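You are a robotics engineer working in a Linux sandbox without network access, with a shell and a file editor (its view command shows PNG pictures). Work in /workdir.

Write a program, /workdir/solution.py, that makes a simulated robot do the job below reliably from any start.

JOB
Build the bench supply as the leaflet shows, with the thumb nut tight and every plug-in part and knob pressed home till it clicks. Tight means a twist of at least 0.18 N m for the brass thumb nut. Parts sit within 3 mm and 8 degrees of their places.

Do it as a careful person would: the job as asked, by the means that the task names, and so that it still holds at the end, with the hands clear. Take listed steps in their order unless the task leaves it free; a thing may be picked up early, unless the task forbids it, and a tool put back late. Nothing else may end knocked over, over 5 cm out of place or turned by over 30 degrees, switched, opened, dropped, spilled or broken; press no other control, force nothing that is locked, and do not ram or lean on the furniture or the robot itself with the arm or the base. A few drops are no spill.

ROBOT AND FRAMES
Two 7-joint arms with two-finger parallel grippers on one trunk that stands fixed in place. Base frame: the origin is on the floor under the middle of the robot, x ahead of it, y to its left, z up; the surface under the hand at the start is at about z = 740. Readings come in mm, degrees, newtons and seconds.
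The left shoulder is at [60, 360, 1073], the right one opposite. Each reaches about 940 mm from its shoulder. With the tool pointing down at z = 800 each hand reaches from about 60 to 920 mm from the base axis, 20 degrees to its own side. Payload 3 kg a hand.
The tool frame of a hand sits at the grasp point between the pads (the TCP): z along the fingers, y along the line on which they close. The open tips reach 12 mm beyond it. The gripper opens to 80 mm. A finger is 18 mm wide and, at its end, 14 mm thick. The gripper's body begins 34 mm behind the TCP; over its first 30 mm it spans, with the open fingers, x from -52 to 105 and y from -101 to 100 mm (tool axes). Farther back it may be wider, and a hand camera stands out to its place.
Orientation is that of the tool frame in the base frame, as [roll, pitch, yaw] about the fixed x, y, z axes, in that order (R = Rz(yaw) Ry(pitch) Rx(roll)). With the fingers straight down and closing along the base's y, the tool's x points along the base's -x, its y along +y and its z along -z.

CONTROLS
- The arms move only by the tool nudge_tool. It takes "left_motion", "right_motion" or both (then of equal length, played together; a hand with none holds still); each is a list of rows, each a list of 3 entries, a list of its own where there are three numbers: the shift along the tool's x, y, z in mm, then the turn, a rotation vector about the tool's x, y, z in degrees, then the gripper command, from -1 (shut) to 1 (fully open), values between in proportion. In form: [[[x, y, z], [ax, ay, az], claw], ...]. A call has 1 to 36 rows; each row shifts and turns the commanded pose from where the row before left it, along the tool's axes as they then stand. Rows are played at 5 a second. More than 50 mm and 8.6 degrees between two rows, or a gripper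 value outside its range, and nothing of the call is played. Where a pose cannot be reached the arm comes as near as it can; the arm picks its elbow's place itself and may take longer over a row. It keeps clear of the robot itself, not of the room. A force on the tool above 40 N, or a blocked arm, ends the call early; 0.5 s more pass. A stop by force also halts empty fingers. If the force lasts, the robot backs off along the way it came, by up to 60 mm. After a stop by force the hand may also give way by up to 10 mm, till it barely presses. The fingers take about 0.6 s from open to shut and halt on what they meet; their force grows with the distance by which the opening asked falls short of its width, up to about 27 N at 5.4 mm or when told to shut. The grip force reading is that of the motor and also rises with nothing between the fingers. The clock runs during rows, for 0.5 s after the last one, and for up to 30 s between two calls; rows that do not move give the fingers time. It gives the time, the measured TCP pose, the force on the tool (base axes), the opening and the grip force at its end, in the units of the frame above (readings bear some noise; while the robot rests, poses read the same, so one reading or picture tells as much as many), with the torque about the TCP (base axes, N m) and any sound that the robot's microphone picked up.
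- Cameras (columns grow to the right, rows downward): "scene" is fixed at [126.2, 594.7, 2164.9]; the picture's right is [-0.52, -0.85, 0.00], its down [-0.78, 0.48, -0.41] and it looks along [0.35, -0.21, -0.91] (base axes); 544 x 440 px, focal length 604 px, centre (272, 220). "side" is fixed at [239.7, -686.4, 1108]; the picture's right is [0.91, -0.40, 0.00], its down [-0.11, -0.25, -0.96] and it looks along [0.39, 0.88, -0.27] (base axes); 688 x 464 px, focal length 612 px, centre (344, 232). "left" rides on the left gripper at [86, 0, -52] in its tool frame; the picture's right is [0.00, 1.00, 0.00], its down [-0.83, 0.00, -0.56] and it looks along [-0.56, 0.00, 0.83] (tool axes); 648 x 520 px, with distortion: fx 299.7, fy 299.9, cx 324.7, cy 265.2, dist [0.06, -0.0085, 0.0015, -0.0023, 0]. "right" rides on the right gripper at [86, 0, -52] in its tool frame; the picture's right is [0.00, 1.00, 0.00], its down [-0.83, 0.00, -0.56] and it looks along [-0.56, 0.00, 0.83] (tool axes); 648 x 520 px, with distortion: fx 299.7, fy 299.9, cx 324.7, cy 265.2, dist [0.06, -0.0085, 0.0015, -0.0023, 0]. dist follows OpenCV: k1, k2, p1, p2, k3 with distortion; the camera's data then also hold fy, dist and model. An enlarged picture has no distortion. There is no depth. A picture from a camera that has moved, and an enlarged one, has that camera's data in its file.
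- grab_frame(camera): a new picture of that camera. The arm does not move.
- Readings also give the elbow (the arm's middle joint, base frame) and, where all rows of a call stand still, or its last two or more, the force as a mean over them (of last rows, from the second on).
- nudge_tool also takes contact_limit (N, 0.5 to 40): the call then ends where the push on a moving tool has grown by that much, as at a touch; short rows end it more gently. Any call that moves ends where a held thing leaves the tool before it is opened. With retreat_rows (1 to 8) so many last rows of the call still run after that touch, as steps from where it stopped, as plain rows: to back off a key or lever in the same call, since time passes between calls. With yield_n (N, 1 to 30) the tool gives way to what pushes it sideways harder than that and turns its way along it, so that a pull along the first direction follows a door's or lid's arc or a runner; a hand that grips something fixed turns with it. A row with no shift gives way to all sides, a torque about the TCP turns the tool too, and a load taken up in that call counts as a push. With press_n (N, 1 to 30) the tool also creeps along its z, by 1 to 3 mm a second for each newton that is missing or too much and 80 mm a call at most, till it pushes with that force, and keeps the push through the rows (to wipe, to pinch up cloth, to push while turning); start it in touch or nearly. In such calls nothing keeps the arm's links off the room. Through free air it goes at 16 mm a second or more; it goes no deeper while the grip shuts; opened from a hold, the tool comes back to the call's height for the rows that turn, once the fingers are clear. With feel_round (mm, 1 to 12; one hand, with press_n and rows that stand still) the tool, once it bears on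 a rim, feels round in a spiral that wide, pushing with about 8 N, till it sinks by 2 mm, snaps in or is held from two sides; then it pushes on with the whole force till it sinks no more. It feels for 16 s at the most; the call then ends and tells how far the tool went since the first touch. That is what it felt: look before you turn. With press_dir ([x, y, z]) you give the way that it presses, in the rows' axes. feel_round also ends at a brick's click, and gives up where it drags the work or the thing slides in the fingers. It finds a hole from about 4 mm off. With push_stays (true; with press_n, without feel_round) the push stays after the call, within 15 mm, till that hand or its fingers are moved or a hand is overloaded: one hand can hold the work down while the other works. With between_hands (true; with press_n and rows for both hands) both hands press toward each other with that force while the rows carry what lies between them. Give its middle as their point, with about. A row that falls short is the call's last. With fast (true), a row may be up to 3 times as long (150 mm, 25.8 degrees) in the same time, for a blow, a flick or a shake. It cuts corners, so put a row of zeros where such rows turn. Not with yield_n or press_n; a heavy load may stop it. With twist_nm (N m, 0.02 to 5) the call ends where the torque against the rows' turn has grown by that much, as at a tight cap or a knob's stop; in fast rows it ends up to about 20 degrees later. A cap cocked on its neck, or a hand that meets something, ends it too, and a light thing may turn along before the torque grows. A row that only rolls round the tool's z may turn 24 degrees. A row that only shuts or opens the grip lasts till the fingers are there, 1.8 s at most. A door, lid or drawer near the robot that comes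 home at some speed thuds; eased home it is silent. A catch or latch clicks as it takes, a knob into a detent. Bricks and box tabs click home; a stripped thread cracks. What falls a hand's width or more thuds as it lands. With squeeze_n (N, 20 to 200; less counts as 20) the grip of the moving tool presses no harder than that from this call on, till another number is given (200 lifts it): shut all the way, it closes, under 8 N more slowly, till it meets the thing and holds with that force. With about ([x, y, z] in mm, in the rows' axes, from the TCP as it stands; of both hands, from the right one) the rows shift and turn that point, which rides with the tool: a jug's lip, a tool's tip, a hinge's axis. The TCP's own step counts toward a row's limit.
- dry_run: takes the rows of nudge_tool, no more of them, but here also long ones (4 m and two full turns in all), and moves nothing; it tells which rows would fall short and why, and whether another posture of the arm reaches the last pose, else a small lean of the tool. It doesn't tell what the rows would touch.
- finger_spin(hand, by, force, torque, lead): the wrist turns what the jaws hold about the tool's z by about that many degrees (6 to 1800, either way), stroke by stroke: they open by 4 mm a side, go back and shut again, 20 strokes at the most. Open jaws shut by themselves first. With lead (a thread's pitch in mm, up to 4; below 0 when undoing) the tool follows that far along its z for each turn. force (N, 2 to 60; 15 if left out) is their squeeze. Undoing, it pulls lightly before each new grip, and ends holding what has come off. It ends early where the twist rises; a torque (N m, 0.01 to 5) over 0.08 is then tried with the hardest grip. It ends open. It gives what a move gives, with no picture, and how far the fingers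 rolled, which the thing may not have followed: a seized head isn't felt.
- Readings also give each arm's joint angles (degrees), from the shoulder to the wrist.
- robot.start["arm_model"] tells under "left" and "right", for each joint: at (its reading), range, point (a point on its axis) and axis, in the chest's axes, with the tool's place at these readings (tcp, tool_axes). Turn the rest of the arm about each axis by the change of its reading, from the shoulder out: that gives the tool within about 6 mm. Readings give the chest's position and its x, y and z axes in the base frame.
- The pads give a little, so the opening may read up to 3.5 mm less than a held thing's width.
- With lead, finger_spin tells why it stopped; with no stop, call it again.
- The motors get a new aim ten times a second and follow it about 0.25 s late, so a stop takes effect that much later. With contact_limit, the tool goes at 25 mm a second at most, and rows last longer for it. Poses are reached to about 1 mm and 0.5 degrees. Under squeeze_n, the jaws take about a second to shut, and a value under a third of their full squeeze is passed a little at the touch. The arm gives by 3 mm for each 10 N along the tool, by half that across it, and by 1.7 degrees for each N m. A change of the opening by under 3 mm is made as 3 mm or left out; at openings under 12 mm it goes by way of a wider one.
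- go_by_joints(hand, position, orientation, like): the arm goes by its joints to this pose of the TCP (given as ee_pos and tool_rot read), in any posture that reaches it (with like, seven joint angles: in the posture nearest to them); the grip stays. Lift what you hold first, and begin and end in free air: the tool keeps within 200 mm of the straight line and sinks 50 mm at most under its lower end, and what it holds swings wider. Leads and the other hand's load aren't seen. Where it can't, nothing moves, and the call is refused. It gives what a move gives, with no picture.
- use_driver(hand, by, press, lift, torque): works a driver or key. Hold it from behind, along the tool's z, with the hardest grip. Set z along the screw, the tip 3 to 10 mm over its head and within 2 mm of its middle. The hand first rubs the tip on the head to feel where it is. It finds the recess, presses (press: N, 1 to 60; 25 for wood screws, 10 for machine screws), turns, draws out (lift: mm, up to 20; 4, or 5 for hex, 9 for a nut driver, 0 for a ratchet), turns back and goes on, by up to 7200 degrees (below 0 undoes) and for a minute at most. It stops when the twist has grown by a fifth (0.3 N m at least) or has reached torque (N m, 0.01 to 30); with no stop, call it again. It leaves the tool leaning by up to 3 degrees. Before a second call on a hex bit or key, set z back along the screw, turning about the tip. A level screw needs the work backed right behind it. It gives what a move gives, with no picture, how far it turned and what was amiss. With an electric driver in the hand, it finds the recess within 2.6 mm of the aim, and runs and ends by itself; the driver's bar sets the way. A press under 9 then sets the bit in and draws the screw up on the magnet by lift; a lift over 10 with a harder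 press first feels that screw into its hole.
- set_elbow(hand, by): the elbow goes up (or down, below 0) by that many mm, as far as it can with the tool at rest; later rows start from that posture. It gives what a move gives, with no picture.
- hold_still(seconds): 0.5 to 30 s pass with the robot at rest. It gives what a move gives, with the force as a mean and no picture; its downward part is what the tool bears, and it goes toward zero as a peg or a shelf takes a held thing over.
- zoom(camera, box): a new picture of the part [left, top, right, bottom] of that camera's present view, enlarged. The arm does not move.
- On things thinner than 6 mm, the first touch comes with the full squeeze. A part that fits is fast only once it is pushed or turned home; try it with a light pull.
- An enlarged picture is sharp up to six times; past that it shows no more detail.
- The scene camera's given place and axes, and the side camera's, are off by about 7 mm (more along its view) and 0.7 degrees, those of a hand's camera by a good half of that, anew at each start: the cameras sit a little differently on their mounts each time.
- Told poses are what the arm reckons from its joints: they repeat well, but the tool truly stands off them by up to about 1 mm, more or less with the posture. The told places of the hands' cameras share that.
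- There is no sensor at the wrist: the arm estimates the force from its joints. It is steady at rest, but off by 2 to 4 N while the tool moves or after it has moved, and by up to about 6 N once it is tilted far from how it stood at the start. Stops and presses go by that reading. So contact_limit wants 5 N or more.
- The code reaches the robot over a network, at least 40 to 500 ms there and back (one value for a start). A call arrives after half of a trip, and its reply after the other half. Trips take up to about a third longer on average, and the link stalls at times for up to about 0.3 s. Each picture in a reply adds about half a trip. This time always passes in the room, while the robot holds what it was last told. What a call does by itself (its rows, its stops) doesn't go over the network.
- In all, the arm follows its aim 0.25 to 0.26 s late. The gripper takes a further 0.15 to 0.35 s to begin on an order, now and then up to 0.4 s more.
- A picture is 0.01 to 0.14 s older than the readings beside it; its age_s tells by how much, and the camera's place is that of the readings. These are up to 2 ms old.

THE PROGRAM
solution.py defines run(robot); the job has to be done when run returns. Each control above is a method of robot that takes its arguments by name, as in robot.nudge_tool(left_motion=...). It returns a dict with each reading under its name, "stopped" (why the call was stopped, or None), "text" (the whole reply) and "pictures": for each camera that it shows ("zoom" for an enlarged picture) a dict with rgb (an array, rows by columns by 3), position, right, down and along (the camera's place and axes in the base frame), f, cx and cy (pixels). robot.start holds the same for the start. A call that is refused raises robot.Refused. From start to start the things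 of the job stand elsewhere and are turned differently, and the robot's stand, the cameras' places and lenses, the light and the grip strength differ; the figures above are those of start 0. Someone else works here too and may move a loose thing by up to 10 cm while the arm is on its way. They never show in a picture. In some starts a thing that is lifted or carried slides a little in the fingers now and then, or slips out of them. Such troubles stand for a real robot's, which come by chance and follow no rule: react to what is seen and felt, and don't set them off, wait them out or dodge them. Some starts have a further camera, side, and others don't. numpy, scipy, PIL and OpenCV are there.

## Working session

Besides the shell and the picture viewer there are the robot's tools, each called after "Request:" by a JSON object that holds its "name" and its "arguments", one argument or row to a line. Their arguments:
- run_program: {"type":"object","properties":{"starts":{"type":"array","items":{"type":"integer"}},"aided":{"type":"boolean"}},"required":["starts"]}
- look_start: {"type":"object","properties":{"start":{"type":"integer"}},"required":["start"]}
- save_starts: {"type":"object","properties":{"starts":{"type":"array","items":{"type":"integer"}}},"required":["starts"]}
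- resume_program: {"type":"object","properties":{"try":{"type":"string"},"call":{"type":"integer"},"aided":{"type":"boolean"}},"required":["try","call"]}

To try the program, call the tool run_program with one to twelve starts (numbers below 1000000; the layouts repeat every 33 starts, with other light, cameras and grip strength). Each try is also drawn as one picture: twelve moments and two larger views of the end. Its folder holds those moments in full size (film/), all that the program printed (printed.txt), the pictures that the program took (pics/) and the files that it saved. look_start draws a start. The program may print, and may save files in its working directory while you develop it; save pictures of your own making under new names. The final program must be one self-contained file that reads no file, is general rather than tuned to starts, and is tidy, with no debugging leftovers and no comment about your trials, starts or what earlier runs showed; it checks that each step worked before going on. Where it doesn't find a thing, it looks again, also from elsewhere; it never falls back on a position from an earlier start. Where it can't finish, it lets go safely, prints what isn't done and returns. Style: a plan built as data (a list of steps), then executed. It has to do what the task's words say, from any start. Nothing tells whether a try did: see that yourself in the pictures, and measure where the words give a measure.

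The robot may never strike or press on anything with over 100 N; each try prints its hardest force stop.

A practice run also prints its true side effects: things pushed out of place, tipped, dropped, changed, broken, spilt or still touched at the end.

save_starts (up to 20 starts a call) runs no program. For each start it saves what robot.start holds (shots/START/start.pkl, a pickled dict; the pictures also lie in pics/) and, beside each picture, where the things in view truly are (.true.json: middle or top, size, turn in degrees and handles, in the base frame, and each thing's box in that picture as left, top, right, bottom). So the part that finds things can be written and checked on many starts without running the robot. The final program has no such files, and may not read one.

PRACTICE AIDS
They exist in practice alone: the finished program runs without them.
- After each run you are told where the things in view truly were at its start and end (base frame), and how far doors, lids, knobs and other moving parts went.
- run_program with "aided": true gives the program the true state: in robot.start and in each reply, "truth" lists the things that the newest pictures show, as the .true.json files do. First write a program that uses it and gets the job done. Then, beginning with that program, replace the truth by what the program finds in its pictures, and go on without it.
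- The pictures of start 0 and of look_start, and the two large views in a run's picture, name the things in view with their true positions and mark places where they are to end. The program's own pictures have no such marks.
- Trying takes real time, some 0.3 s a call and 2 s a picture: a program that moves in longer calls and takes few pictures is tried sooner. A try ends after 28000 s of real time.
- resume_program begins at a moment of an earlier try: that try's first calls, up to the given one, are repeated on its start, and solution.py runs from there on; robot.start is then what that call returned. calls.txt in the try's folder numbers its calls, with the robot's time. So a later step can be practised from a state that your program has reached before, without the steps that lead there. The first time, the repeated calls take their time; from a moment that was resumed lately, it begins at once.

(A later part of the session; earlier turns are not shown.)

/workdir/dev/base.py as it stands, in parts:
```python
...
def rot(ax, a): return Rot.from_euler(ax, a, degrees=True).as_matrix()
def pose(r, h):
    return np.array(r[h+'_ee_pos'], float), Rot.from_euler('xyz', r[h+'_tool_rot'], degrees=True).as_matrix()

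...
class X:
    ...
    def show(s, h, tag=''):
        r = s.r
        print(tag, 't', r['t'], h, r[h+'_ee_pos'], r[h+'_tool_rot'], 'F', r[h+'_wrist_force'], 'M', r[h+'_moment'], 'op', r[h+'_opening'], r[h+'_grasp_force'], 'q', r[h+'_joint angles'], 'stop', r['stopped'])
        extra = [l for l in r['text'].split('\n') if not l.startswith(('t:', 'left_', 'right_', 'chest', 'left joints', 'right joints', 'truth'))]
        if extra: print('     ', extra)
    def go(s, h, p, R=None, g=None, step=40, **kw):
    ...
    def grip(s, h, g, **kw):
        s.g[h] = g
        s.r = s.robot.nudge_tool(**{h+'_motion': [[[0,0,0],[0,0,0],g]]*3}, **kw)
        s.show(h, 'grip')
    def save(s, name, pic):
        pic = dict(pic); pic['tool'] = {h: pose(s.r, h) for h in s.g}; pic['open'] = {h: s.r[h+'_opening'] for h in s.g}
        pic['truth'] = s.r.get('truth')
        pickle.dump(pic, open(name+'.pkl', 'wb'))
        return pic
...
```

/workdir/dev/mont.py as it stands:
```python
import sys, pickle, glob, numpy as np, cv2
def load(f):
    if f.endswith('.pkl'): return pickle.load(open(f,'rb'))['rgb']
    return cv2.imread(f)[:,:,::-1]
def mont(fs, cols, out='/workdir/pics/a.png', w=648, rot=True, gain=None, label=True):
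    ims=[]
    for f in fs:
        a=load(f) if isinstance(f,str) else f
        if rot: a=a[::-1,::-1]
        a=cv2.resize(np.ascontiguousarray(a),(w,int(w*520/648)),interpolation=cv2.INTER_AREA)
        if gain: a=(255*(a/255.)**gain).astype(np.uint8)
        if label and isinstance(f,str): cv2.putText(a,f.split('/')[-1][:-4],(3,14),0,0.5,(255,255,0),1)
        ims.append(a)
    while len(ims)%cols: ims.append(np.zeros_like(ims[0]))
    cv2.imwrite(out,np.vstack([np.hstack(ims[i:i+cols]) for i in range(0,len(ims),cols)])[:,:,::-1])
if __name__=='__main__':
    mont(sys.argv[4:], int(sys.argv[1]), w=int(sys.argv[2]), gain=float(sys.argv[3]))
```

View /workdir/pics/a.png

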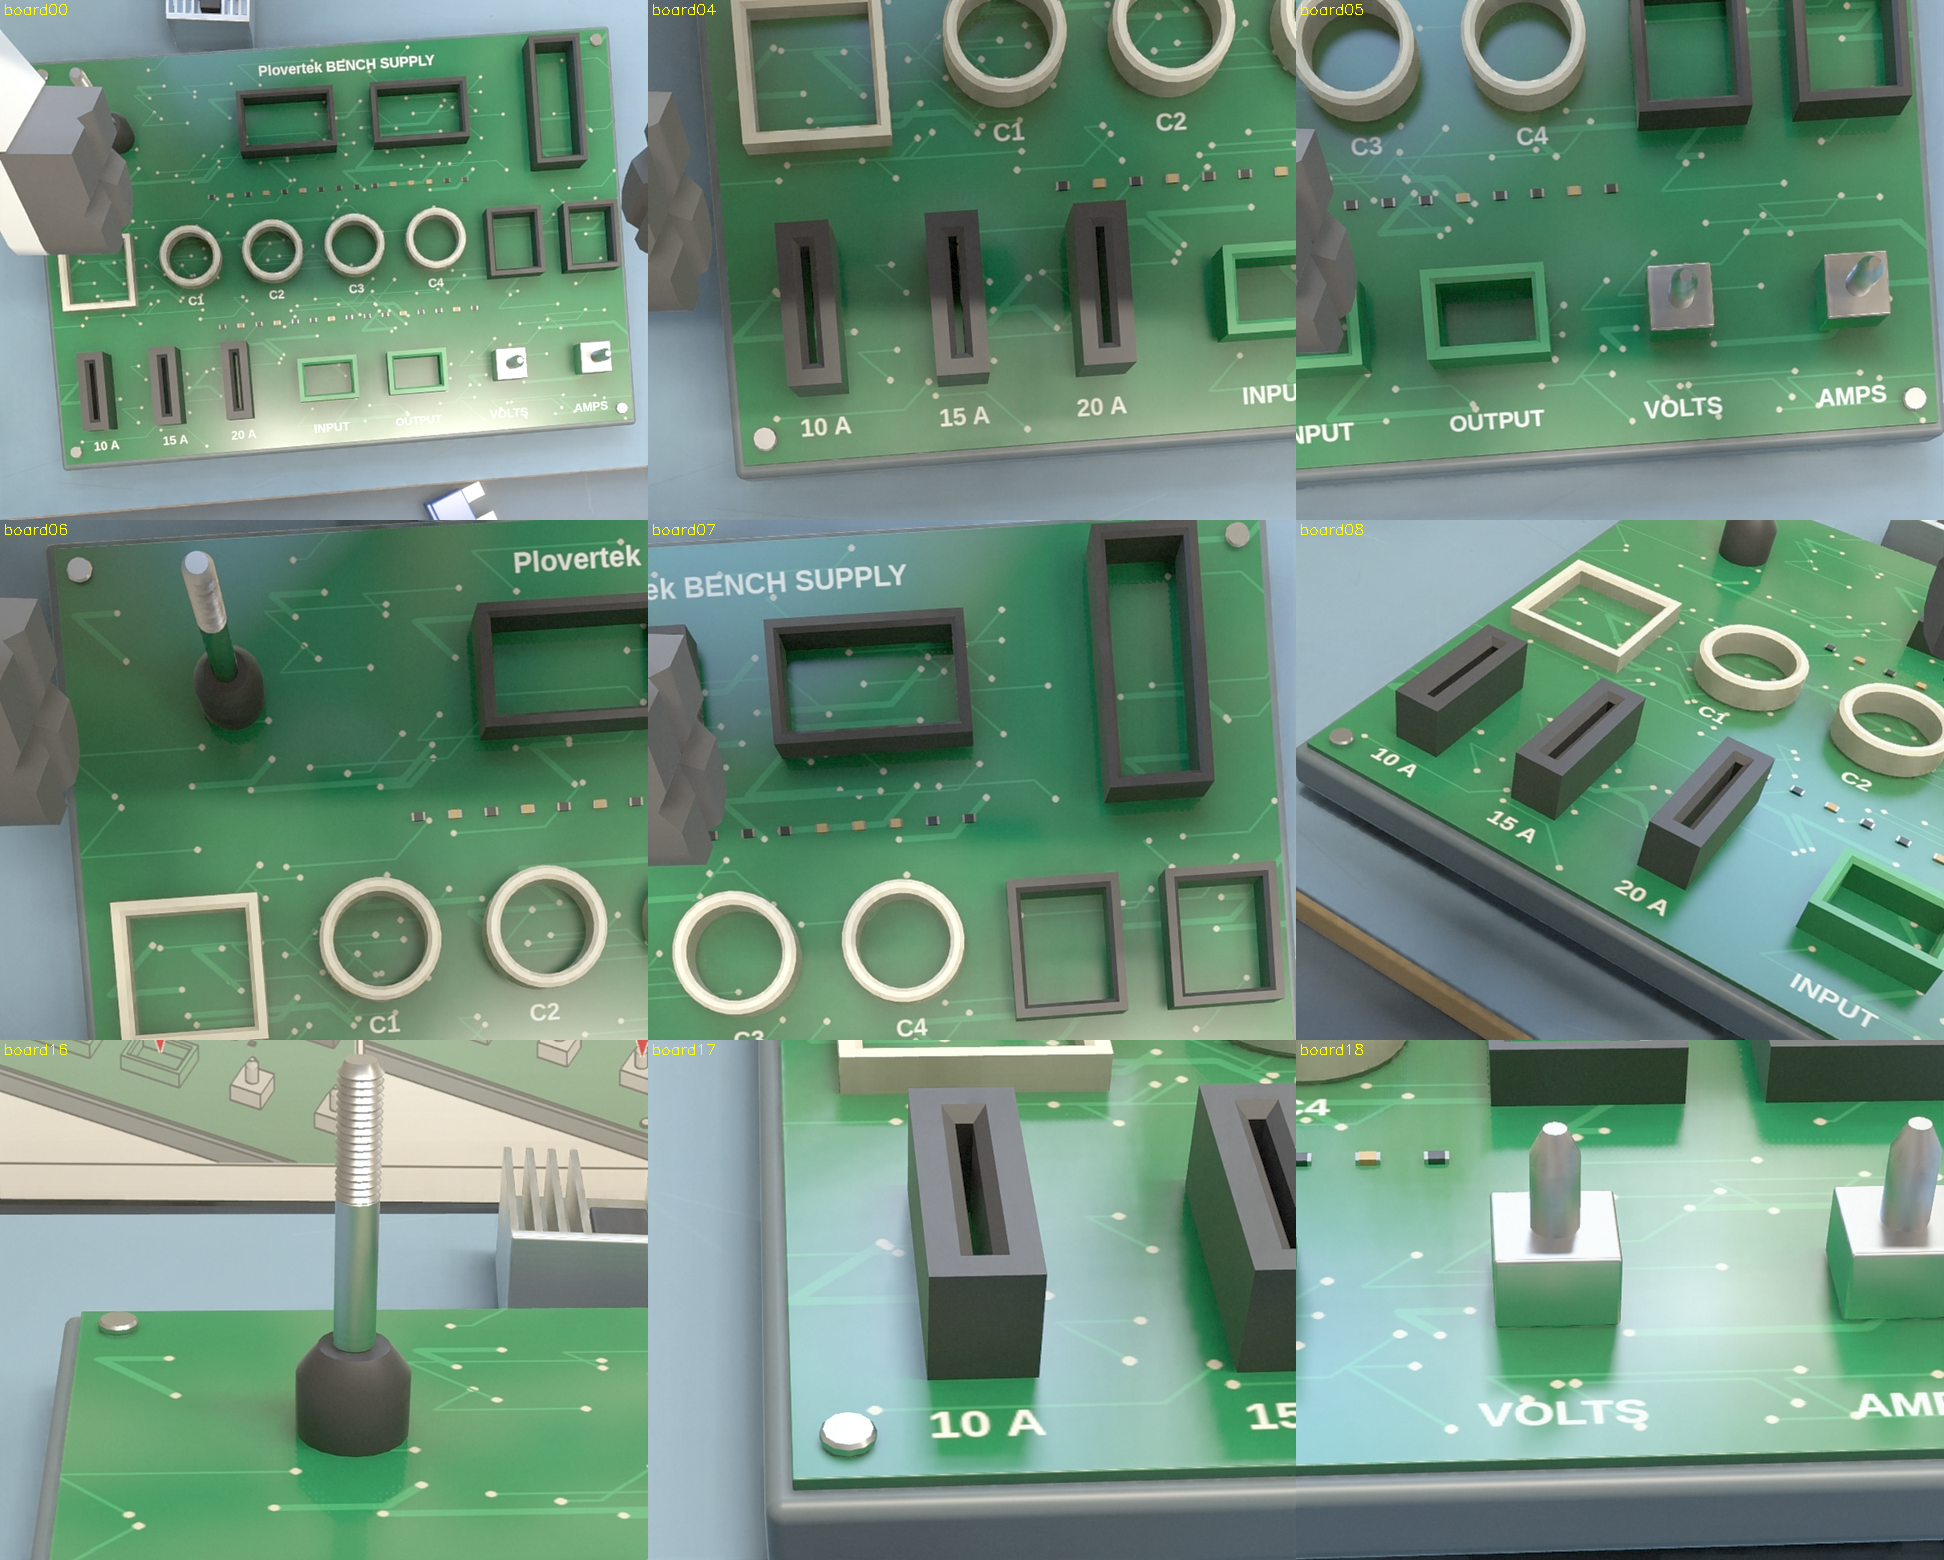

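```bash
cd /workdir
cat dev/base.py > solution.py; cat >> solution.py <<'EOF'
def eul(R): return [float(v) for v in Rot.from_matrix(R).as_euler('xyz', degrees=True)]
def run(robot):
    x = X(robot)
    Z = [[0,0,0],[0,0,0],1]
    RL = rot('x',-45)@rot('z',-90)@D; RR = rot('x',45)@rot('z',90)@D
    H = np.array([420,40,880.])
    t=time.time()
    d = robot.dry_run(left_motion=[[[0,0,100],[0,0,0],1],[[-600,0,0],[0,0,0],1]]); print({k:v for k,v in d.items() if k!='truth'})
    d = robot.dry_run(left_motion=[[[0,0,100],[0,0,170],1],[[0,0,0],[0,0,170],1]]); print(d['text'])
    d = robot.dry_run(left_motion=[[[0,0,100],[0,0,0],1]]); print(d['text'])
    x.r = robot.go_by_joints(hand='left', position=list(H-100*RL[:,2]), orientation=eul(RL)); x.show('left'); print(time.time()-t)
    x.cmd['left']=(H-100*RL[:,2],RL)
    x.r = robot.go_by_joints(hand='right', position=list(H), orientation=eul(RR)); x.show('right')
    x.cmd['right']=(H,RR)
    x.grip('right',-0.45); x.grip('left',-0.1)
    for d in (60,40,30,26,23,20):
        x.go('left',H-d*RL[:,2],RL); x.show('right')
    x.save('sideA', robot.zoom(camera='side', box=[100,100,330,280])['pictures']['zoom'])
    x.save('lA', robot.grab_frame(camera='left')['pictures']['left'])
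    x.save('rA', robot.grab_frame(camera='right')['pictures']['right'])
    x.go('left',H-100*RL[:,2],RL)
    # small steps
    for i in range(6):
        x.go('left', x.cmd['left'][0]+[0.3,0,0])
    for i in range(3):
        x.r=robot.nudge_tool(left_motion=[[[0,0,0],[0,0,0],-0.1]]); x.show('left')
    x.r = robot.go_by_joints(hand='left', position=[500,400,950], orientation=eul(D)); x.show('left'); x.cmd['left']=(np.array([500,400,950.]),D)
    x.r = robot.go_by_joints(hand='right', position=[400,-200,950], orientation=eul(D)); x.show('right')
    for k,g in enumerate((1,0,-0.5,-1)):
        x.grip('left',g); x.grip('left',g)
        x.save('fing%d'%k, robot.zoom(camera='left', box=[100,260,550,520])['pictures']['zoom'])
    # touch the table
    x.go('left',[420,400,790]); x.go('left',[420,400,745],step=2,contact_limit=6); x.r=robot.hold_still(seconds=0.5); x.show('left')
    x.go('left',[420,400,800])
EOF
```

```text
(no output)
```

Request:
{"name": "run_program", "arguments": {
  "starts": [0]
}}

```text
start 0: the program ran to its end; ended at 63 s after 44 calls; force stops 0; side effects: none; picture: runs/006_start0/film.png
truly, at the start (base frame, mm): supply chassis middle [616.0, 244.0, 786.0], turned -90.0 degrees; ring transformer middle [762.0, 639.0, 766.0], turned -91.0 degrees; clamp disc middle [507.0, 661.0, 753.0], turned -36.0 degrees; brass thumb nut middle [673.0, 688.0, 747.0], turned -153.0 degrees; finned regulator middle [746.0, 296.0, 763.0], turned 84.0 degrees; finned regulator middle [442.0, -42.0, 751.0], turned -120.0 degrees; fan cassette middle [671.0, -48.0, 761.0], turned 102.0 degrees; square rectifier middle [839.0, 561.0, 748.0], turned 34.0 degrees; blue capacitor middle [577.0, 635.0, 763.0], turned 113.0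 degrees; blue capacitor middle [435.0, 622.0, 751.0], turned -53.0 degrees; blue capacitor middle [614.0, 587.0, 763.0], turned 114.0 degrees; blue capacitor middle [655.0, 486.0, 763.0], turned -127.0 degrees; orange relay middle [819.0, -51.0, 750.0], turned -4.0 degrees; orange relay middle [793.0, -188.0, 750.0], turned 136.0 degrees; red blade fuse middle [487.0, 514.0, 755.0], turned -180.0 degrees; blue blade fuse middle [472.0, 187.0, 745.0], turned -68.0 degrees
truly, at the end (base frame, mm): supply chassis middle [616.0, 244.0, 786.0], turned -90.0 degrees; ring transformer middle [762.0, 639.0, 766.0], turned -91.0 degrees; clamp disc middle [507.0, 661.0, 753.0], turned -36.0 degrees; brass thumb nut middle [673.0, 688.0, 747.0], turned -153.0 degrees; finned regulator middle [746.0, 296.0, 763.0], turned 84.0 degrees; finned regulator middle [442.0, -42.0, 751.0], turned -120.0 degrees; fan cassette middle [671.0, -48.0, 761.0], turned 102.0 degrees; square rectifier middle [839.0, 561.0, 748.0], turned 34.0 degrees; blue capacitor middle [577.0, 635.0, 763.0], turned 113.0 degrees; blue capacitor middle [435.0, 622.0, 751.0], turned -53.0 degrees; blue capacitor middle [614.0, 587.0, 763.0], turned 114.0 degrees; blue capacitor middle [655.0, 486.0, 763.0], turned -127.0 degrees; orange relay middle [819.0, -51.0, 750.0], turned -4.0 degrees; orange relay middle [793.0, -188.0, 750.0], turned 136.0 degrees; red blade fuse middle [487.0, 514.0, 755.0], turned -180.0 degrees; blue blade fuse middle [472.0, 187.0, 745.0], turned -68.0 degrees
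0.1, -200.3, 950.0] [-179.9, 0.1, 180.0] F [-0.8, 0.7, 0.0] M [-0.19, 0.02, 0.12] op 22.0 0.0 q [-43.3, -50.7, 71.6, 154.0, 55.8, 62.4, -15.4] stop None
grip t 42.4 left [500.2, 399.7, 950.0] [180.0, -0.2, -179.9] F [1.1, 3.0, 1.0] M [-0.39, 0.17, -0.01] op 79.6 0.0 q [-22.8, -7.3, 17.9, 146.6, 3.4, 40.6, -7.6] stop None
grip t 43.7 left [500.2, 399.7, 950.0] [180.0, -0.2, -179.9] F [1.2, 3.0, 0.7] M [-0.39, 0.17, 0.01] op 79.6 0.1 q [-22.8, -7.3, 17.9, 146.6, 3.4, 40.6, -7.6] stop None
grip t 45.6 left [500.2, 399.7, 950.0] [180.0, -0.2, -179.9] F [0.9, 3.2, 0.9] M [-0.41, 0.16, -0.01] op 39.6 0.0 q [-22.8, -7.3, 17.9, 146.6, 3.4, 40.6, -7.6] stop None
grip t 46.9 left [500.2, 399.7, 950.0] [180.0, -0.2, -179.9] F [1.1, 3.1, 1.0] M [-0.4, 0.16, 0.0] op 39.6 0.1 q [-22.8, -7.3, 17.9, 146.6, 3.4, 40.6, -7.6] stop None
grip t 48.6 left [500.2, 399.7, 950.0] [180.0, -0.2, -179.9] F [1.0, 3.0, 1.0] M [-0.38, 0.16, -0.01] op 19.8 0.1 q [-22.8, -7.3, 17.9, 146.6, 3.4, 40.6, -7.6] stop None
grip t 49.9 left [500.2, 399.7, 949.9] [180.0, -0.2, -179.9] F [1.1, 3.0, 0.9] M [-0.39, 0.16, 0.0] op 19.8 0.1 q [-22.8, -7.3, 17.9, 146.6, 3.4, 40.6, -7.6] stop None
grip t 51.8 left [500.2, 399.7, 950.0] [180.0, -0.2, -179.9] F [1.0, 3.1, 0.8] M [-0.4, 0.15, -0.01] op 0.0 20.8 q [-22.8, -7.3, 17.9, 146.6, 3.4, 40.6, -7.6] stop None
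grip t 53.1 left [500.2, 399.7, 950.0] [180.0, -0.2, -179.9] F [1.2, 3.1, 0.9] M [-0.4, 0.16, -0.02] op 0.0 21.3 q [-22.8, -7.3, 17.9, 146.6, 3.4, 40.6, -7.6] stop None
go t 55.4 left [419.8, 400.0, 789.9] [180.0, -0.2, -179.9] F [-0.1, 1.1, 0.0] M [-0.31, 0.06, 0.0] op 0.0 21.1 q [-20.1, 11.5, 10.1, 160.9, -14.4, 8.2, 4.2] stop None
go t 60.4 left [419.8, 400.0, 752.3] [180.0, -0.2, -179.9] F [0.0, 0.5, -0.2] M [-0.17, 0.08, 0.0] op 0.0 20.9 q [-13.9, 20.2, 2.1, 158.2, -22.7, 2.0, 10.8] stop stopped in row 21 (left hand): the force on the tool changed by as much as was asked; the commanded pose now lies on the row's line, as far along as the tool got
      ["stopped in row 21 (left hand): the force on the tool changed by as much as was asked; the commanded pose now lies on the row's line, as far along as the tool got"]
 t 61.5 left [419.8, 400.1, 752.3] [180.0, -0.2, -179.9] F [0.5, 0.6, -0.4] M [-0.17, 0.11, -0.01] op 0.0 21.0 q [-13.9, 20.2, 2.1, 158.2, -22.7, 2.0, 10.8] stop None
go t 63.0 left [419.7, 399.7, 800.0] [-180.0, 0.0, -180.0] F [0.5, 0.4, 0.4] M [0.0, 0.19, -0.13] op 0.0 21.2 q [-24.7, 9.4, 14.7, 161.5, -14.4, 9.8, 4.0] stop None
```

```bash
cd /workdir; R=$(ls -d runs/* | tail -1); cut -c1-900 $R/printed.txt; python3 dev/mont.py 4 480 0.7 $R/{sideA,lA,rA,fing0,fing1,fing2,fing3}.pkl
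```

```text
{'stopped': None, 'text': 'left hand would fall short: row 2 (row 2: the arm is stretched; short by 213.0 mm and 0.0 degrees; no clear posture reaches the last pose from here)', 'left hand would fall short': 'row 2 (row 2: the arm is stretched; short by 213.0 mm and 0.0 degrees; no clear posture reaches the last pose from here)', 'pictures': {}}
left hand would fall short: row 2 (row 2: joint 2, 7 at its end (1 is at the shoulder); short by 2.0 mm and 86.0 degrees; another posture of the arm reaches the last pose)
every row is in reach
 t 4.1 left [420.0, 111.0, 950.2] [180.0, 45.0, 90.0] F [0.5, 0.8, -0.8] M [0.06, 0.24, 0.02] op 79.9 0.0 q [40.6, -9.6, -14.6, 153.7, 74.1, 39.0, -126.3] stop None
2.7401974201202393
 t 9.0 right [419.8, 40.0, 879.6] [-179.7, 45.0, -90.0] F [-0.6, 0.7, 0.5] M [-0.22, -0.14, 0.07] op 79.9 0.0 q [53.0, 14.0, -8.1, 135.9, 99.7, 31.8, -135.1] stop None
grip t 11.0 right [419.9, 39.9, 879.7] [-179.8, 45.0, -90.0] F [-0.6, 1.0, 0.6] M [-0.24, -0.09, 0.08] op 22.0 0.0 q [53.0, 14.0, -8.1, 135.9, 99.6, 31.8, -135.0] stop None
grip t 12.9 left [420.2, 110.9, 950.4] [-179.9, 45.0, 90.1] F [0.3, 0.4, -0.9] M [-0.02, 0.17, 0.01] op 36.0 0.1 q [40.6, -9.6, -14.6, 153.7, 74.0, 39.0, -126.2] stop None
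go t 14.2 left [419.8, 82.2, 922.2] [-179.9, 45.0, 90.0] F [1.8, 0.1, 0.1] M [-0.09, 0.28, -0.14] op 36.0 0.0 q [43.1, -2.6, -12.7, 150.6, 83.0, 37.4, -131.8] stop None
 t 14.2 right [420.6, 40.0, 879.9] [-179.8, 45.0, -90.1] F [-1.6, -0.1, 0.6] M [-0.07, -0.23, -0.06] op 22.0 0.0 q [53.0, 14.0, -8.1, 135.8, 99.5, 31.8, -134.9] stop None
go t 15.4 left [420.0, 68.6, 908.0] [-179.9, 45.0, 90.1] F [1.2, 1.0, -0.2] M [-0.06, 0.22, -0.01] op 36.0 0.1 q [44.0, 0.8, -11.6, 148.8, 87.1, 37.0, -134.4] stop None
 t 15.4 right [420.5, 40.1, 879.9] [-179.8, 45.0, -90.1] F [-0.8, 0.1, 0.0] M [0.03, -0.04, -0.1] op 22.0 0.1 q [53.0, 14.0, -8.1, 135.8, 99.5, 31.8, -134.9] stop None
go t 16.7 left [419.8, 61.1, 901.3] [-179.9, 45.0, 90.0] F [2.3, 0.6, -0.9] M [0.01, 0.49, -0.27] op 36.0 0.1 q [44.4, 2.5, -11.0, 147.9, 89.1, 36.7, -135.6] stop None
 t 16.7 right [420.5, 40.2, 879.8] [-179.8, 45.0, -90.1] F [-1.2, 0.6, -1.2] M [0.07, -0.07, -0.11] op 22.0 0.0 q [53.0, 14.0, -8.1, 135.8, 99.5, 31.8, -134.9] stop None
go t 17.9 left [419.9, 58.2, 898.5] [-179.9, 45.0, 90.1] F [1.8, 0.7, -0.1] M [-0.03, 0.35, -0.16] op 36.0 0.1 q [44.6, 3.2, -10.8, 147.5, 89.8, 36.6, -136.0] stop None
 t 17.9 right [420.4, 40.4, 879.9] [-179.8, 45.0, -90.0] F [-1.2, 0.7, -1.3] M [0.06, -0.06, -0.1] op 22.0 0.0 q [53.0, 14.0, -8.1, 135.8, 99.5, 31.8, -134.9] stop None
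go t 19.2 left [419.6, 56.2, 896.3] [-179.9, 45.0, 90.1] F [2.0, 0.4, -0.6] M [0.0, 0.31, -0.09] op 36.0 0.0 q [44.7, 3.7, -10.6, 147.2, 90.5, 36.5, -136.4] stop None
 t 19.2 right [420.4, 40.3, 879.9] [-179.8, 45.0, -90.0] F [-1.0, 0.5, -1.4] M [0.1, -0.05, -0.06] op 22.0 0.1 q [53.0, 14.0, -8.1, 135.8, 99.5, 31.8, -134.9] stop None
go t 20.5 left [420.0, 55.1, 895.0] [-179.9, 45.1, 90.1] F [1.8, 2.2, 1.7] M [-0.04, 0.11, -0.09] op 36.0 0.0 q [44.7, 4.1, -10.6, 147.0, 90.8, 36.6, -136.7] stop None
 t 20.5 right [420.4, 40.1, 879.4] [-179.8, 45.0, -90.1] F [-0.9, -1.4, -2.6] M [0.07, -0.05, -0.02] op 22.0 0.1 q [52.9, 14.1, -8.1, 135.8, 99.6, 31.8, -135.0] stop None
go t 22.7 left [419.6, 110.5, 950.8] [-179.9, 45.0, 90.0] F [0.5, 2.1, 0.3] M [-0.15, 0.0, 0.03] op 36.0 0.0 q [40.0, -9.6, -13.9, 153.7, 74.1, 39.1, -126.2] stop None
go t 24.0 left [420.4, 110.1, 950.8] [-179.9, 45.0, 90.1] F [0.7, 2.1, 0.7] M [-0.17, 0.08, -0.03] op 36.0 0.1 q [40.0, -9.5, -13.9, 153.6, 74.1, 39.1, -126.1] stop None
go t 25.5 left [421.0, 110.9, 950.9] [-179.9, 45.0, 90.1] F [0.5, 2.0, 0.4] M [-0.22, 0.0, -0.01] op 36.0 0.1 q [39.9, -9.4, -14.0, 153.6, 74.0, 39.2, -126.2] stop None
go t 26.8 left [420.9, 110.9, 950.9] [-179.9, 45.0, 90.1] F [0.4, 2.1, 0.3] M [-0.22, -0.01, 0.0] op 36.0 0.1 q [39.9, -9.5, -14.0, 153.6, 74.0, 39.2, -126.2] stop None
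go t 28.1 left [420.9, 110.9, 950.9] [-179.9, 45.0, 90.1] F [0.6, 2.0, 0.4] M [-0.21, 0.0, -0.01] op 36.0 0.1 q [39.9, -9.5, -14.0, 153.6, 74.0, 39.2, -126.2] stop None
go t 29.4 left [421.7, 110.5, 950.5] [-179.9, 45.0, 90.1] F [0.7, 1.6, 0.3] M [-0.23, 0.01, -0.04] op 36.0 0.0 q [39.9, -9.3, -14.0, 153.4, 74.0, 39.2, -126.1] stop None
go t 30.7 left [421.7, 110.5, 950.5] [-179.9, 45.0, 90.1] F [0.8, 1.6, 0.4] M [-0.23, 0.03, -0.05] op 36.0 0.1 q [39.9, -9.3, -14.0, 153.4, 74.0, 39.2, -126.1] stop None
 t 31.5 left [421.7, 110.5, 950.5] [-179.9, 45.0, 90.1] F [0.8, 1.6, 0.1] M [-0.24, 0.04, -0.06] op 36.0 0.1 q [39.9, -9.3, -14.0, 153.4, 74.0, 39.2, -126.1] stop None
 t 32.4 left [421.7, 110.5, 950.5] [-179.9, 45.0, 90.1] F [0.7, 1.6, 0.3] M [-0.23, 0.02, -0.05] op 36.0 0.2 q [39.9, -9.3, -14.0, 153.4, 74.0, 39.2, -126.1] stop None
 t 33.2 left [421.7, 110.5, 950.5] [-179.9, 45.0, 90.1] F [0.7, 1.5, 0.6] M [-0.2, 0.02, -0.04] op 36.0 0.1 q [39.9, -9.3, -14.0, 153.4, 74.0, 39.2, -126.1] stop None
 t 36.9 left [500.2, 399.9, 949.9] [180.0, -0.2, -179.9] F [0.7, 2.4, 1.4] M [-0.25, -0.05, 0.06] op 36.0 0.1 q [-22.8, -7.3, 17.9, 146.6, 3.4, 40.6, -7.5] stop None
 t 40.5 right [400.1, -200.3, 950.0] [-179.9, 0.1, 180.0] F [-0.8, 0.7, 0.0] M [-0.19, 0.02, 0.12] op 22.0 0.0 q [-43.3, -50.7, 71.6, 154.0, 55.8, 62.4, -15.4] stop None
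grip t 42.4 left [500.2, 399.7, 950.0] [180.0, -0.2, -179.9] F [1.1, 3.0, 1.0] M [-0.39, 0.17, -0.01] op 79.6 0.0 q [-22.8, -7.3, 17.9, 146.6, 3.4, 40.6, -7.6] stop None
grip t 43.7 left [500.2, 399.7, 950.0] [180.0, -0.2, -179.9] F [1.2, 3.0, 0.7] M [-0.39, 0.17, 0.01] op 79.6 0.1 q [-22.8, -7.3, 17.9, 146.6, 3.4, 40.6, -7.6] stop None
grip t 45.6 left [500.2, 399.7, 950.0] [180.0, -0.2, -179.9] F [0.9, 3.2, 0.9] M [-0.41, 0.16, -0.01] op 39.6 0.0 q [-22.8, -7.3, 17.9, 146.6, 3.4, 40.6, -7.6] stop None
grip t 46.9 left [500.2, 399.7, 950.0] [180.0, -0.2, -179.9] F [1.1, 3.1, 1.0] M [-0.4, 0.16, 0.0] op 39.6 0.1 q [-22.8, -7.3, 17.9, 146.6, 3.4, 40.6, -7.6] stop None
grip t 48.6 left [500.2, 399.7, 950.0] [180.0, -0.2, -179.9] F [1.0, 3.0, 1.0] M [-0.38, 0.16, -0.01] op 19.8 0.1 q [-22.8, -7.3, 17.9, 146.6, 3.4, 40.6, -7.6] stop None
grip t 49.9 left [500.2, 399.7, 949.9] [180.0, -0.2, -179.9] F [1.1, 3.0, 0.9] M [-0.39, 0.16, 0.0] op 19.8 0.1 q [-22.8, -7.3, 17.9, 146.6, 3.4, 40.6, -7.6] stop None
grip t 51.8 left [500.2, 399.7, 950.0] [180.0, -0.2, -179.9] F [1.0, 3.1, 0.8] M [-0.4, 0.15, -0.01] op 0.0 20.8 q [-22.8, -7.3, 17.9, 146.6, 3.4, 40.6, -7.6] stop None
grip t 53.1 left [500.2, 399.7, 950.0] [180.0, -0.2, -179.9] F [1.2, 3.1, 0.9] M [-0.4, 0.16, -0.02] op 0.0 21.3 q [-22.8, -7.3, 17.9, 146.6, 3.4, 40.6, -7.6] stop None
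go t 55.4 left [419.8, 400.0, 789.9] [180.0, -0.2, -179.9] F [-0.1, 1.1, 0.0] M [-0.31, 0.06, 0.0] op 0.0 21.1 q [-20.1, 11.5, 10.1, 160.9, -14.4, 8.2, 4.2] stop None
go t 60.4 left [419.8, 400.0, 752.3] [180.0, -0.2, -179.9] F [0.0, 0.5, -0.2] M [-0.17, 0.08, 0.0] op 0.0 20.9 q [-13.9, 20.2, 2.1, 158.2, -22.7, 2.0, 10.8] stop stopped in row 21 (left hand): the force on the tool changed by as much as was asked; the commanded pose now lies on the row's line, as far along as the tool got
      ["stopped in row 21 (left hand): the force on the tool changed by as much as was asked; the commanded pose now lies on the row's line, as far along as the tool got"]
 t 61.5 left [419.8, 400.1, 752.3] [180.0, -0.2, -179.9] F [0.5, 0.6, -0.4] M [-0.17, 0.11, -0.01] op 0.0 21.0 q [-13.9, 20.2, 2.1, 158.2, -22.7, 2.0, 10.8] stop None
go t 63.0 left [419.7, 399.7, 800.0] [-180.0, 0.0, -180.0] F [0.5, 0.4, 0.4] M [0.0, 0.19, -0.13] op 0.0 21.2 q [-24.7, 9.4, 14.7, 161.5, -14.4, 9.8, 4.0] stop None
```

View /workdir/pics/a.png

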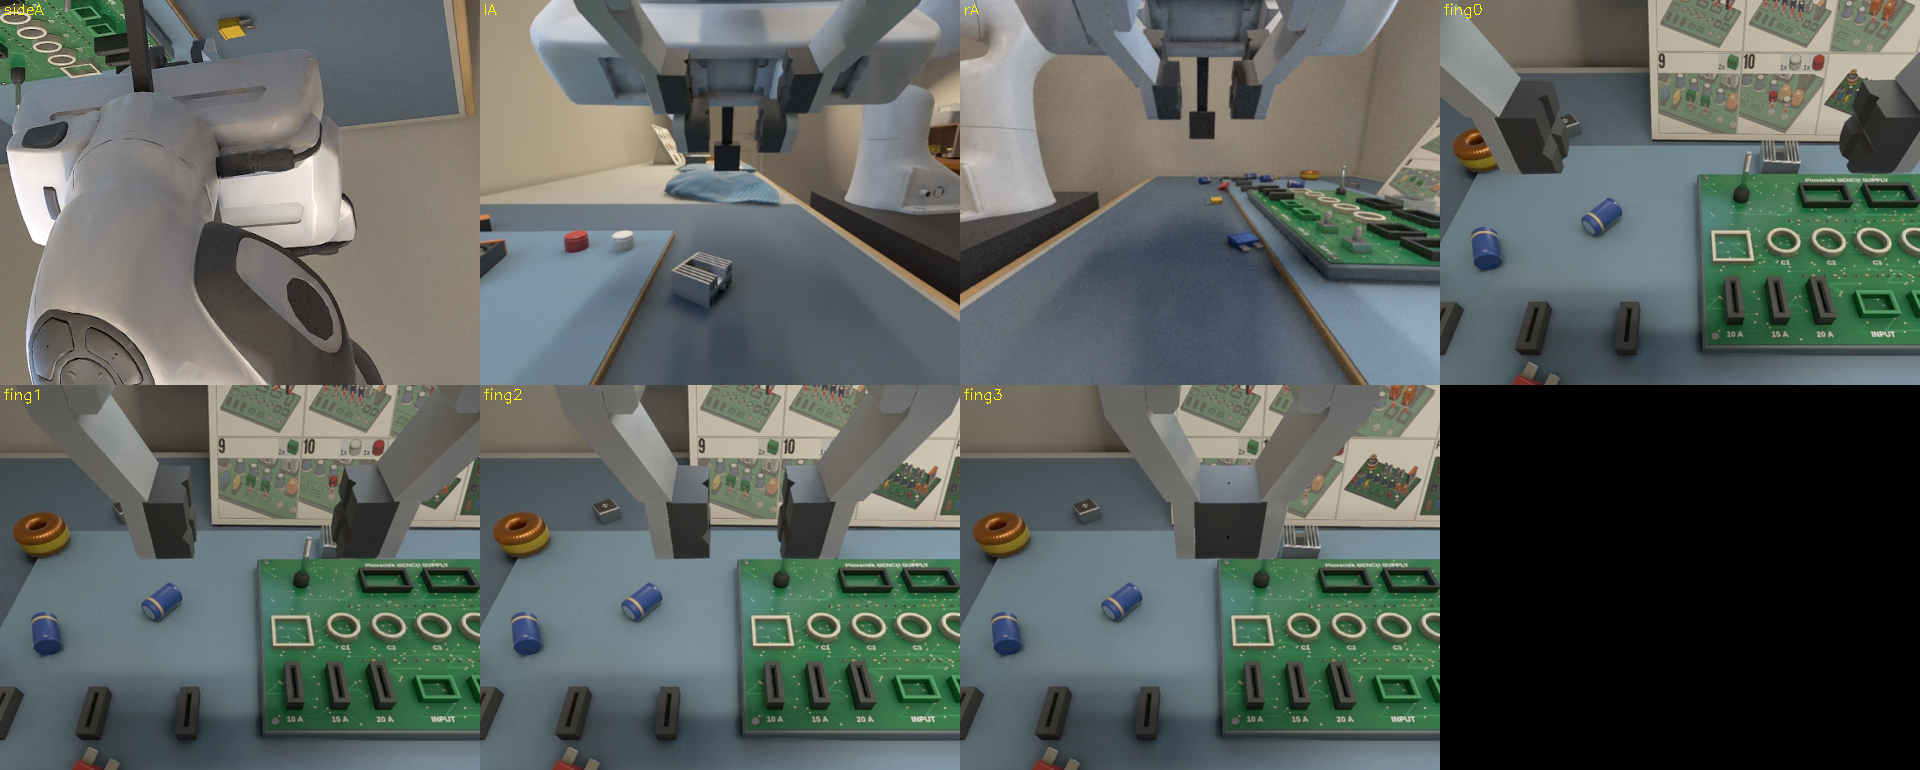

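```bash
cd /workdir
cat > dev/meas.py <<'EOF'
import numpy as np, cv2, pickle, glob, sys
from scipy.spatial.transform import Rotation as Rot
class Cam:
    def __init__(s, f):
        p = pickle.load(open(f,'rb')); s.p=p; s.name=f
        R=np.array([p['right'],p['down'],p['along']]).T; u,_,v=np.linalg.svd(R); s.R0=u@v; s.C0=np.array(p['position'],float)
        s.f=p['f']; s.c=np.array([p['cx'],p['cy']]); s.rgb=p['rgb']
        s.im=cv2.GaussianBlur(np.sqrt(p['rgb'].astype(np.float32)/255),(0,0),0.8); s.set(np.zeros(6))
    def set(s,d,fs=1,dc=(0,0)):
        s.R=s.R0@Rot.from_rotvec(np.radians(d[3:])).as_matrix(); s.C=s.C0+s.R0@d[:3]; s.fs=fs; s.dc=np.array(dc)
    def proj(s,P):
        q=(P-s.C)@s.R; return q[:,:2]/q[:,2:]*s.f*s.fs+s.c+s.dc
def seg(a,b,n1,n2=None,n=8,smooth=False):
    a,b=np.array(a,float),np.array(b,float); t=(np.arange(n)+0.7)/(n+0.4)
    n2=n1 if n2 is None else n2
    return np.hstack([a+t[:,None]*(b-a),np.tile(np.r_[(b-a)/np.linalg.norm(b-a),n1,n2,smooth],(n,1))])
Z=np.array([0,0,1.])
def rect(u,v,a,b,z,kind,n=8):
    out=[]
    for (p,q,nn) in (((-1,-1),(1,-1),(0,-1,0)),((1,-1),(1,1),(1,0,0)),((1,1),(-1,1),(0,1,0)),((-1,1),(-1,-1),(-1,0,0))):
        nn=np.array(nn,float)
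        n1={'top':Z,'base':nn,'in':-nn}[kind]
        out.append(seg((u+p[0]*a/2,v+p[1]*b/2,z),(u+q[0]*a/2,v+q[1]*b/2,z),n1,n=n))
    return np.vstack(out)
def circ(u,v,r,z,kind,n=24):
    t=np.arange(n)*2*np.pi/n; N=np.c_[np.cos(t),np.sin(t),0*t]; n1={'top':N*0+Z,'base':N,'in':-N}[kind]
    return np.c_[N*r+[u,v,z],-N[:,1],N[:,0],0*t,n1,n1,0*t]
def sides(u,v,r0,r1,z0,z1,n=72,m=4):
    out=[]
    for t in np.arange(n)*2*np.pi/n:
        d=np.pi/n; N=lambda t:np.array([np.cos(t),np.sin(t),(r0-r1)/(z1-z0)])
        e=np.array([np.cos(t),np.sin(t),0])
        out.append(seg(e*r0+[u,v,z0],e*r1+[u,v,z1],N(t-d),N(t+d),m,True))
    return np.vstack(out)
def posts(u,v,a,b,z0,z1,n=4):
    return np.vstack([seg((u+i*a/2,v+j*b/2,z0),(u+i*a/2,v+j*b/2,z1),(i,0,0),(0,j,0),n) for i in(-1,1) for j in(-1,1)])
def match(c,E,rng):
    P=E[:,:3]; V=c.C-P; V/=np.linalg.norm(V,axis=1)[:,None]
    f1=(V*E[:,6:9]).sum(1); f2=(V*E[:,9:12]).sum(1)
    vis=np.where(E[:,12]>0,(f1>0)!=(f2>0),(f1>0.15)|(f2>0.15))
    uv=c.proj(P); t=c.proj(P+E[:,3:6]*0.1)-uv; t/=np.linalg.norm(t,axis=1)[:,None]+1e-9; n=np.c_[-t[:,1],t[:,0]]
    vis&=(uv>8).all(1)&(uv<[640,512]).all(1)&(((P-c.C)@c.R)[:,2]>20)
    i=np.where(vis)[0]
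    if len(i)==0: return i,uv[i],n[i],np.zeros(0)
    sc=c.f/np.median(((P[i]-c.C)@c.R)[:,2]); r=max(2,int(rng*sc+1)); k=np.arange(-r-1,r+1.5,0.5)
    prof=0
    for o in(-2,0,2):
        g=(uv[i,None]+n[i,None]*k[None,:,None]+t[i,None]*o).astype(np.float32)
        prof=prof+cv2.remap(c.im,g[...,0],g[...,1],cv2.INTER_LINEAR,borderMode=cv2.BORDER_REPLICATE)/3
    G=np.linalg.norm(prof[:,2:]-prof[:,:-2],axis=2); k=k[1:-1]
    pk=(G[:,1:-1]>=G[:,2:])&(G[:,1:-1]>G[:,:-2]); S=np.minimum(G[:,1:-1],0.06)*pk*np.exp(-0.5*(k[1:-1]/(0.6*r))**2)
    j=S.argmax(1)+1; a=np.arange(len(i)); g0,g1,g2=G[a,j-1],G[a,j],G[a,j+1]
    d=k[j]+0.25*(g0-g2)/np.minimum(g0-2*g1+g2,-1e-9)
    ok=(S.max(1)>0)&(g1>0.012)
    return i[ok],(uv[i]+n[i]*d[:,None])[ok],n[i][ok],np.full(ok.sum(),1/sc)
def solve(cams,build,par,free,rngs,setc=None,verbose=True):
    for rng in rngs:
        if setc: setc(par)
        E=build(par); M=[match(c,E,rng) for c in cams]
        def res(par):
            if setc: setc(par)
            E=build(par); return np.concatenate([((c.proj(E[i,:3])-uv)*n).sum(1)*w for c,(i,uv,n,w) in zip(cams,M)])
        r=res(par); J=np.array([(res({**par,k:par[k]+0.01})-r)/0.01 for k in free]).T
        dx=np.zeros(len(free))
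        for it in range(6):
            e=r+J@dx; w=1/(1+(e/(0.25*rng+0.03))**2)
            dx=-np.linalg.solve(J.T@(J*w[:,None])+0.03*np.eye(len(free)),J.T@(w*r))
        for k,d in zip(free,dx): par[k]+=d
        if verbose: print(rng,len(r),'med',np.round(np.median(abs(e)),3))
    if setc: setc(par)
    return par
def draw(c,E,s=1):
    im=cv2.resize((255*(c.rgb/255.)**0.7).astype(np.uint8),None,fx=s,fy=s)
    P=E[:,:3]; V=c.C-P; f1=(V*E[:,6:9]).sum(1); f2=(V*E[:,9:12]).sum(1)
    vis=np.where(E[:,12]>0,(f1>0)!=(f2>0),(f1>0)|(f2>0))
    for u in c.proj(P[vis]):
        if abs(u).max()<5000: cv2.circle(im,tuple(np.int32((u+.5)*s*16-8)),20,(255,0,255),-1,cv2.LINE_AA,4)
    return im
def place(E,R,t):
    E=E.copy(); E[:,:3]=E[:,:3]@R.T+t
    for k in(3,6,9): E[:,k:k+3]=E[:,k:k+3]@R.T
    return E
EOF
cat > dev/meas_board.py <<'EOF'
from meas import *
from mont import mont
import json
cams=[Cam(f) for f in sorted(glob.glob('/workdir/runs/005_start0/board*.pkl'))]
par=dict(x=616,y=244,z=764,yaw=-90,c0=0,c1=0,c2=0,c3=0,c4=0,c5=0,fs=0,du=0,dv=0,A=288,B=198,su=139,sv=94,
 bolt_u=-103,bolt_v=60,reg0_u=-20,reg1_u=45,reg0_v=60,reg1_v=60,fan_u=112,fan_v=59,rect_u=-118,rect_v=-5,
 cap0_u=-72,cap1_u=-33,cap2_u=7,cap3_u=47,cap0_v=-2,cap1_v=-2,cap2_v=-2,cap3_v=-2,rel0_u=86,rel1_u=124,rel0_v=-7,rel1_v=-7,
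 fuse0_u=-122,fuse1_u=-88,fuse2_u=-55,fuse0_v=-63,fuse1_v=-63,fuse2_v=-63,term0_u=-11,term1_u=33,term0_v=-66,term1_v=-66,knob0_u=78,knob1_u=120,knob0_v=-66,knob1_v=-66,
 reg_a=47,reg_b=29,reg_h=10,fan_a=25,fan_b=61,fan_h=14,rect_a=35,rect_b=35,rect_h=6,rel_a=27,rel_b=33,rel_h=9,fuse_a=12,fuse_b=36,fuse_h=14,term_a=29,term_b=21,term_h=8,knob_a=14,knob_b=14,knob_h=9,cap_r=14.5,cap_h=8,
 boss_r=8,boss_h=12,bolt_r=3,sh_r=3)
def build(p,stage=9):
    E=[rect(0,0,p['A'],p['B'],0,'top',30)]
    if stage>0:
      for k in ('reg0','reg1','fan','rect','rel0','rel1','fuse0','fuse1','fuse2','term0','term1','knob0','knob1'):
        n=k.rstrip('012'); a=(p[k+'_u'],p[k+'_v'],p[n+'_a'],p[n+'_b'])
        E+=[rect(*a,p[n+'_h'],'top'),rect(*a,0,'base'),posts(*a,0,p[n+'_h'])]
      for i in range(4):
        a=(p[f'cap{i}_u'],p[f'cap{i}_v'],p['cap_r']); E+=[circ(*a,p['cap_h'],'top'),circ(*a,0,'base')]
      E+=[circ(p['bolt_u'],p['bolt_v'],p['boss_r'],0,'base'),sides(p['bolt_u'],p['bolt_v'],p['bolt_r'],p['bolt_r'],18,52,m=8)]
      for k in('knob0','knob1'): E+=[sides(p[k+'_u'],p[k+'_v'],p['sh_r'],p['sh_r'],p['knob_h']+2,p['knob_h']+9)]
      for i in(-1,1):
        for j in(-1,1): E+=[circ(i*p['su'],j*p['sv'],2.7,0.5,'top',12)]
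    return place(np.vstack(E),Rot.from_euler('z',p['yaw'],degrees=True).as_matrix(),[p['x'],p['y'],p['z']])
def setc(p):
    for c in cams: c.set(np.array([p[f'c{i}'] for i in range(6)]),1+p['fs']/100,(p['du'],p['dv']))
if __name__=='__main__':
    C=[f'c{i}' for i in range(6)]
    solve(cams,build,par,C+['z'],[6,5,4,3,3,2],setc)
    rest=[k for k in par if k not in('x','y','fs','du','dv')]
    solve(cams,build,par,rest,[3,2,2,1.5,1.5,1,1,0.7,0.7],setc)
    print({k:round(float(v),2) for k,v in par.items()}); json.dump(par,open('/workdir/dev/board_par.json','w'))
    mont([draw(cams[i],build(par)) for i in(0,8,13,15,16,18)],3)
EOF
cd dev; python3 meas_board.py
```

```text
6 8065 med 1.691
5 7845 med 1.433
4 7588 med 1.2
3 7066 med 0.943
3 7166 med 0.938
2 6391 med 0.697
3 7391 med 0.874
2 6745 med 0.639
2 6928 med 0.612
1.5 6471 med 0.48
1.5 6480 med 0.461
1 5735 med 0.358
1 5729 med 0.357
0.7 5218 med 0.298
0.7 5206 med 0.285
{'x': 616.0, 'y': 244.0, 'z': 763.12, 'yaw': -89.74, 'c0': 4.84, 'c1': -5.21, 'c2': 4.45, 'c3': -0.82, 'c4': -0.37, 'c5': 0.0, 'fs': 0.0, 'du': 0.0, 'dv': 0.0, 'A': 287.21, 'B': 198.11, 'su': 138.97, 'sv': 93.61, 'bolt_u': -102.01, 'bolt_v': 57.28, 'reg0_u': -19.62, 'reg1_u': 45.7, 'reg0_v': 59.81, 'reg1_v': 59.97, 'fan_u': 111.61, 'fan_v': 58.91, 'rect_u': -118.59, 'rect_v': -5.25, 'cap0_u': -71.02, 'cap1_u': -32.73, 'cap2_u': 7.91, 'cap3_u': 48.59, 'cap0_v': -2.26, 'cap1_v': -2.61, 'cap2_v': -3.08, 'cap3_v': -2.26, 'rel0_u': 86.32, 'rel1_u': 124.3, 'rel0_v': -7.23, 'rel1_v': -7.25, 'fuse0_u': -121.85, 'fuse1_u': -86.7, 'fuse2_u': -55.61, 'fuse0_v': -62.77, 'fuse1_v': -62.74, 'fuse2_v': -62.92, 'term0_u': -10.15, 'term1_u': 32.4, 'term0_v': -65.53, 'term1_v': -65.46, 'knob0_u': 77.55, 'knob1_u': 120.64, 'knob0_v': -65.11, 'knob1_v': -66.66, 'reg_a':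 46.38, 'reg_b': 29.26, 'reg_h': 7.9, 'fan_a': 25.23, 'fan_b': 59.93, 'fan_h': 13.92, 'rect_a': 34.06, 'rect_b': 33.86, 'rect_h': 6.06, 'rel_a': 25.48, 'rel_b': 31.45, 'rel_h': 6.67, 'fuse_a': 12.56, 'fuse_b': 34.35, 'fuse_h': 15.96, 'term_a': 27.1, 'term_b': 20.28, 'term_h': 5.98, 'knob_a': 10.99, 'knob_b': 14.81, 'knob_h': 6.52, 'cap_r': 13.45, 'cap_h': 6.83, 'boss_r': 6.5, 'boss_h': 12.0, 'bolt_r': 1.71, 'sh_r': 2.68}
```

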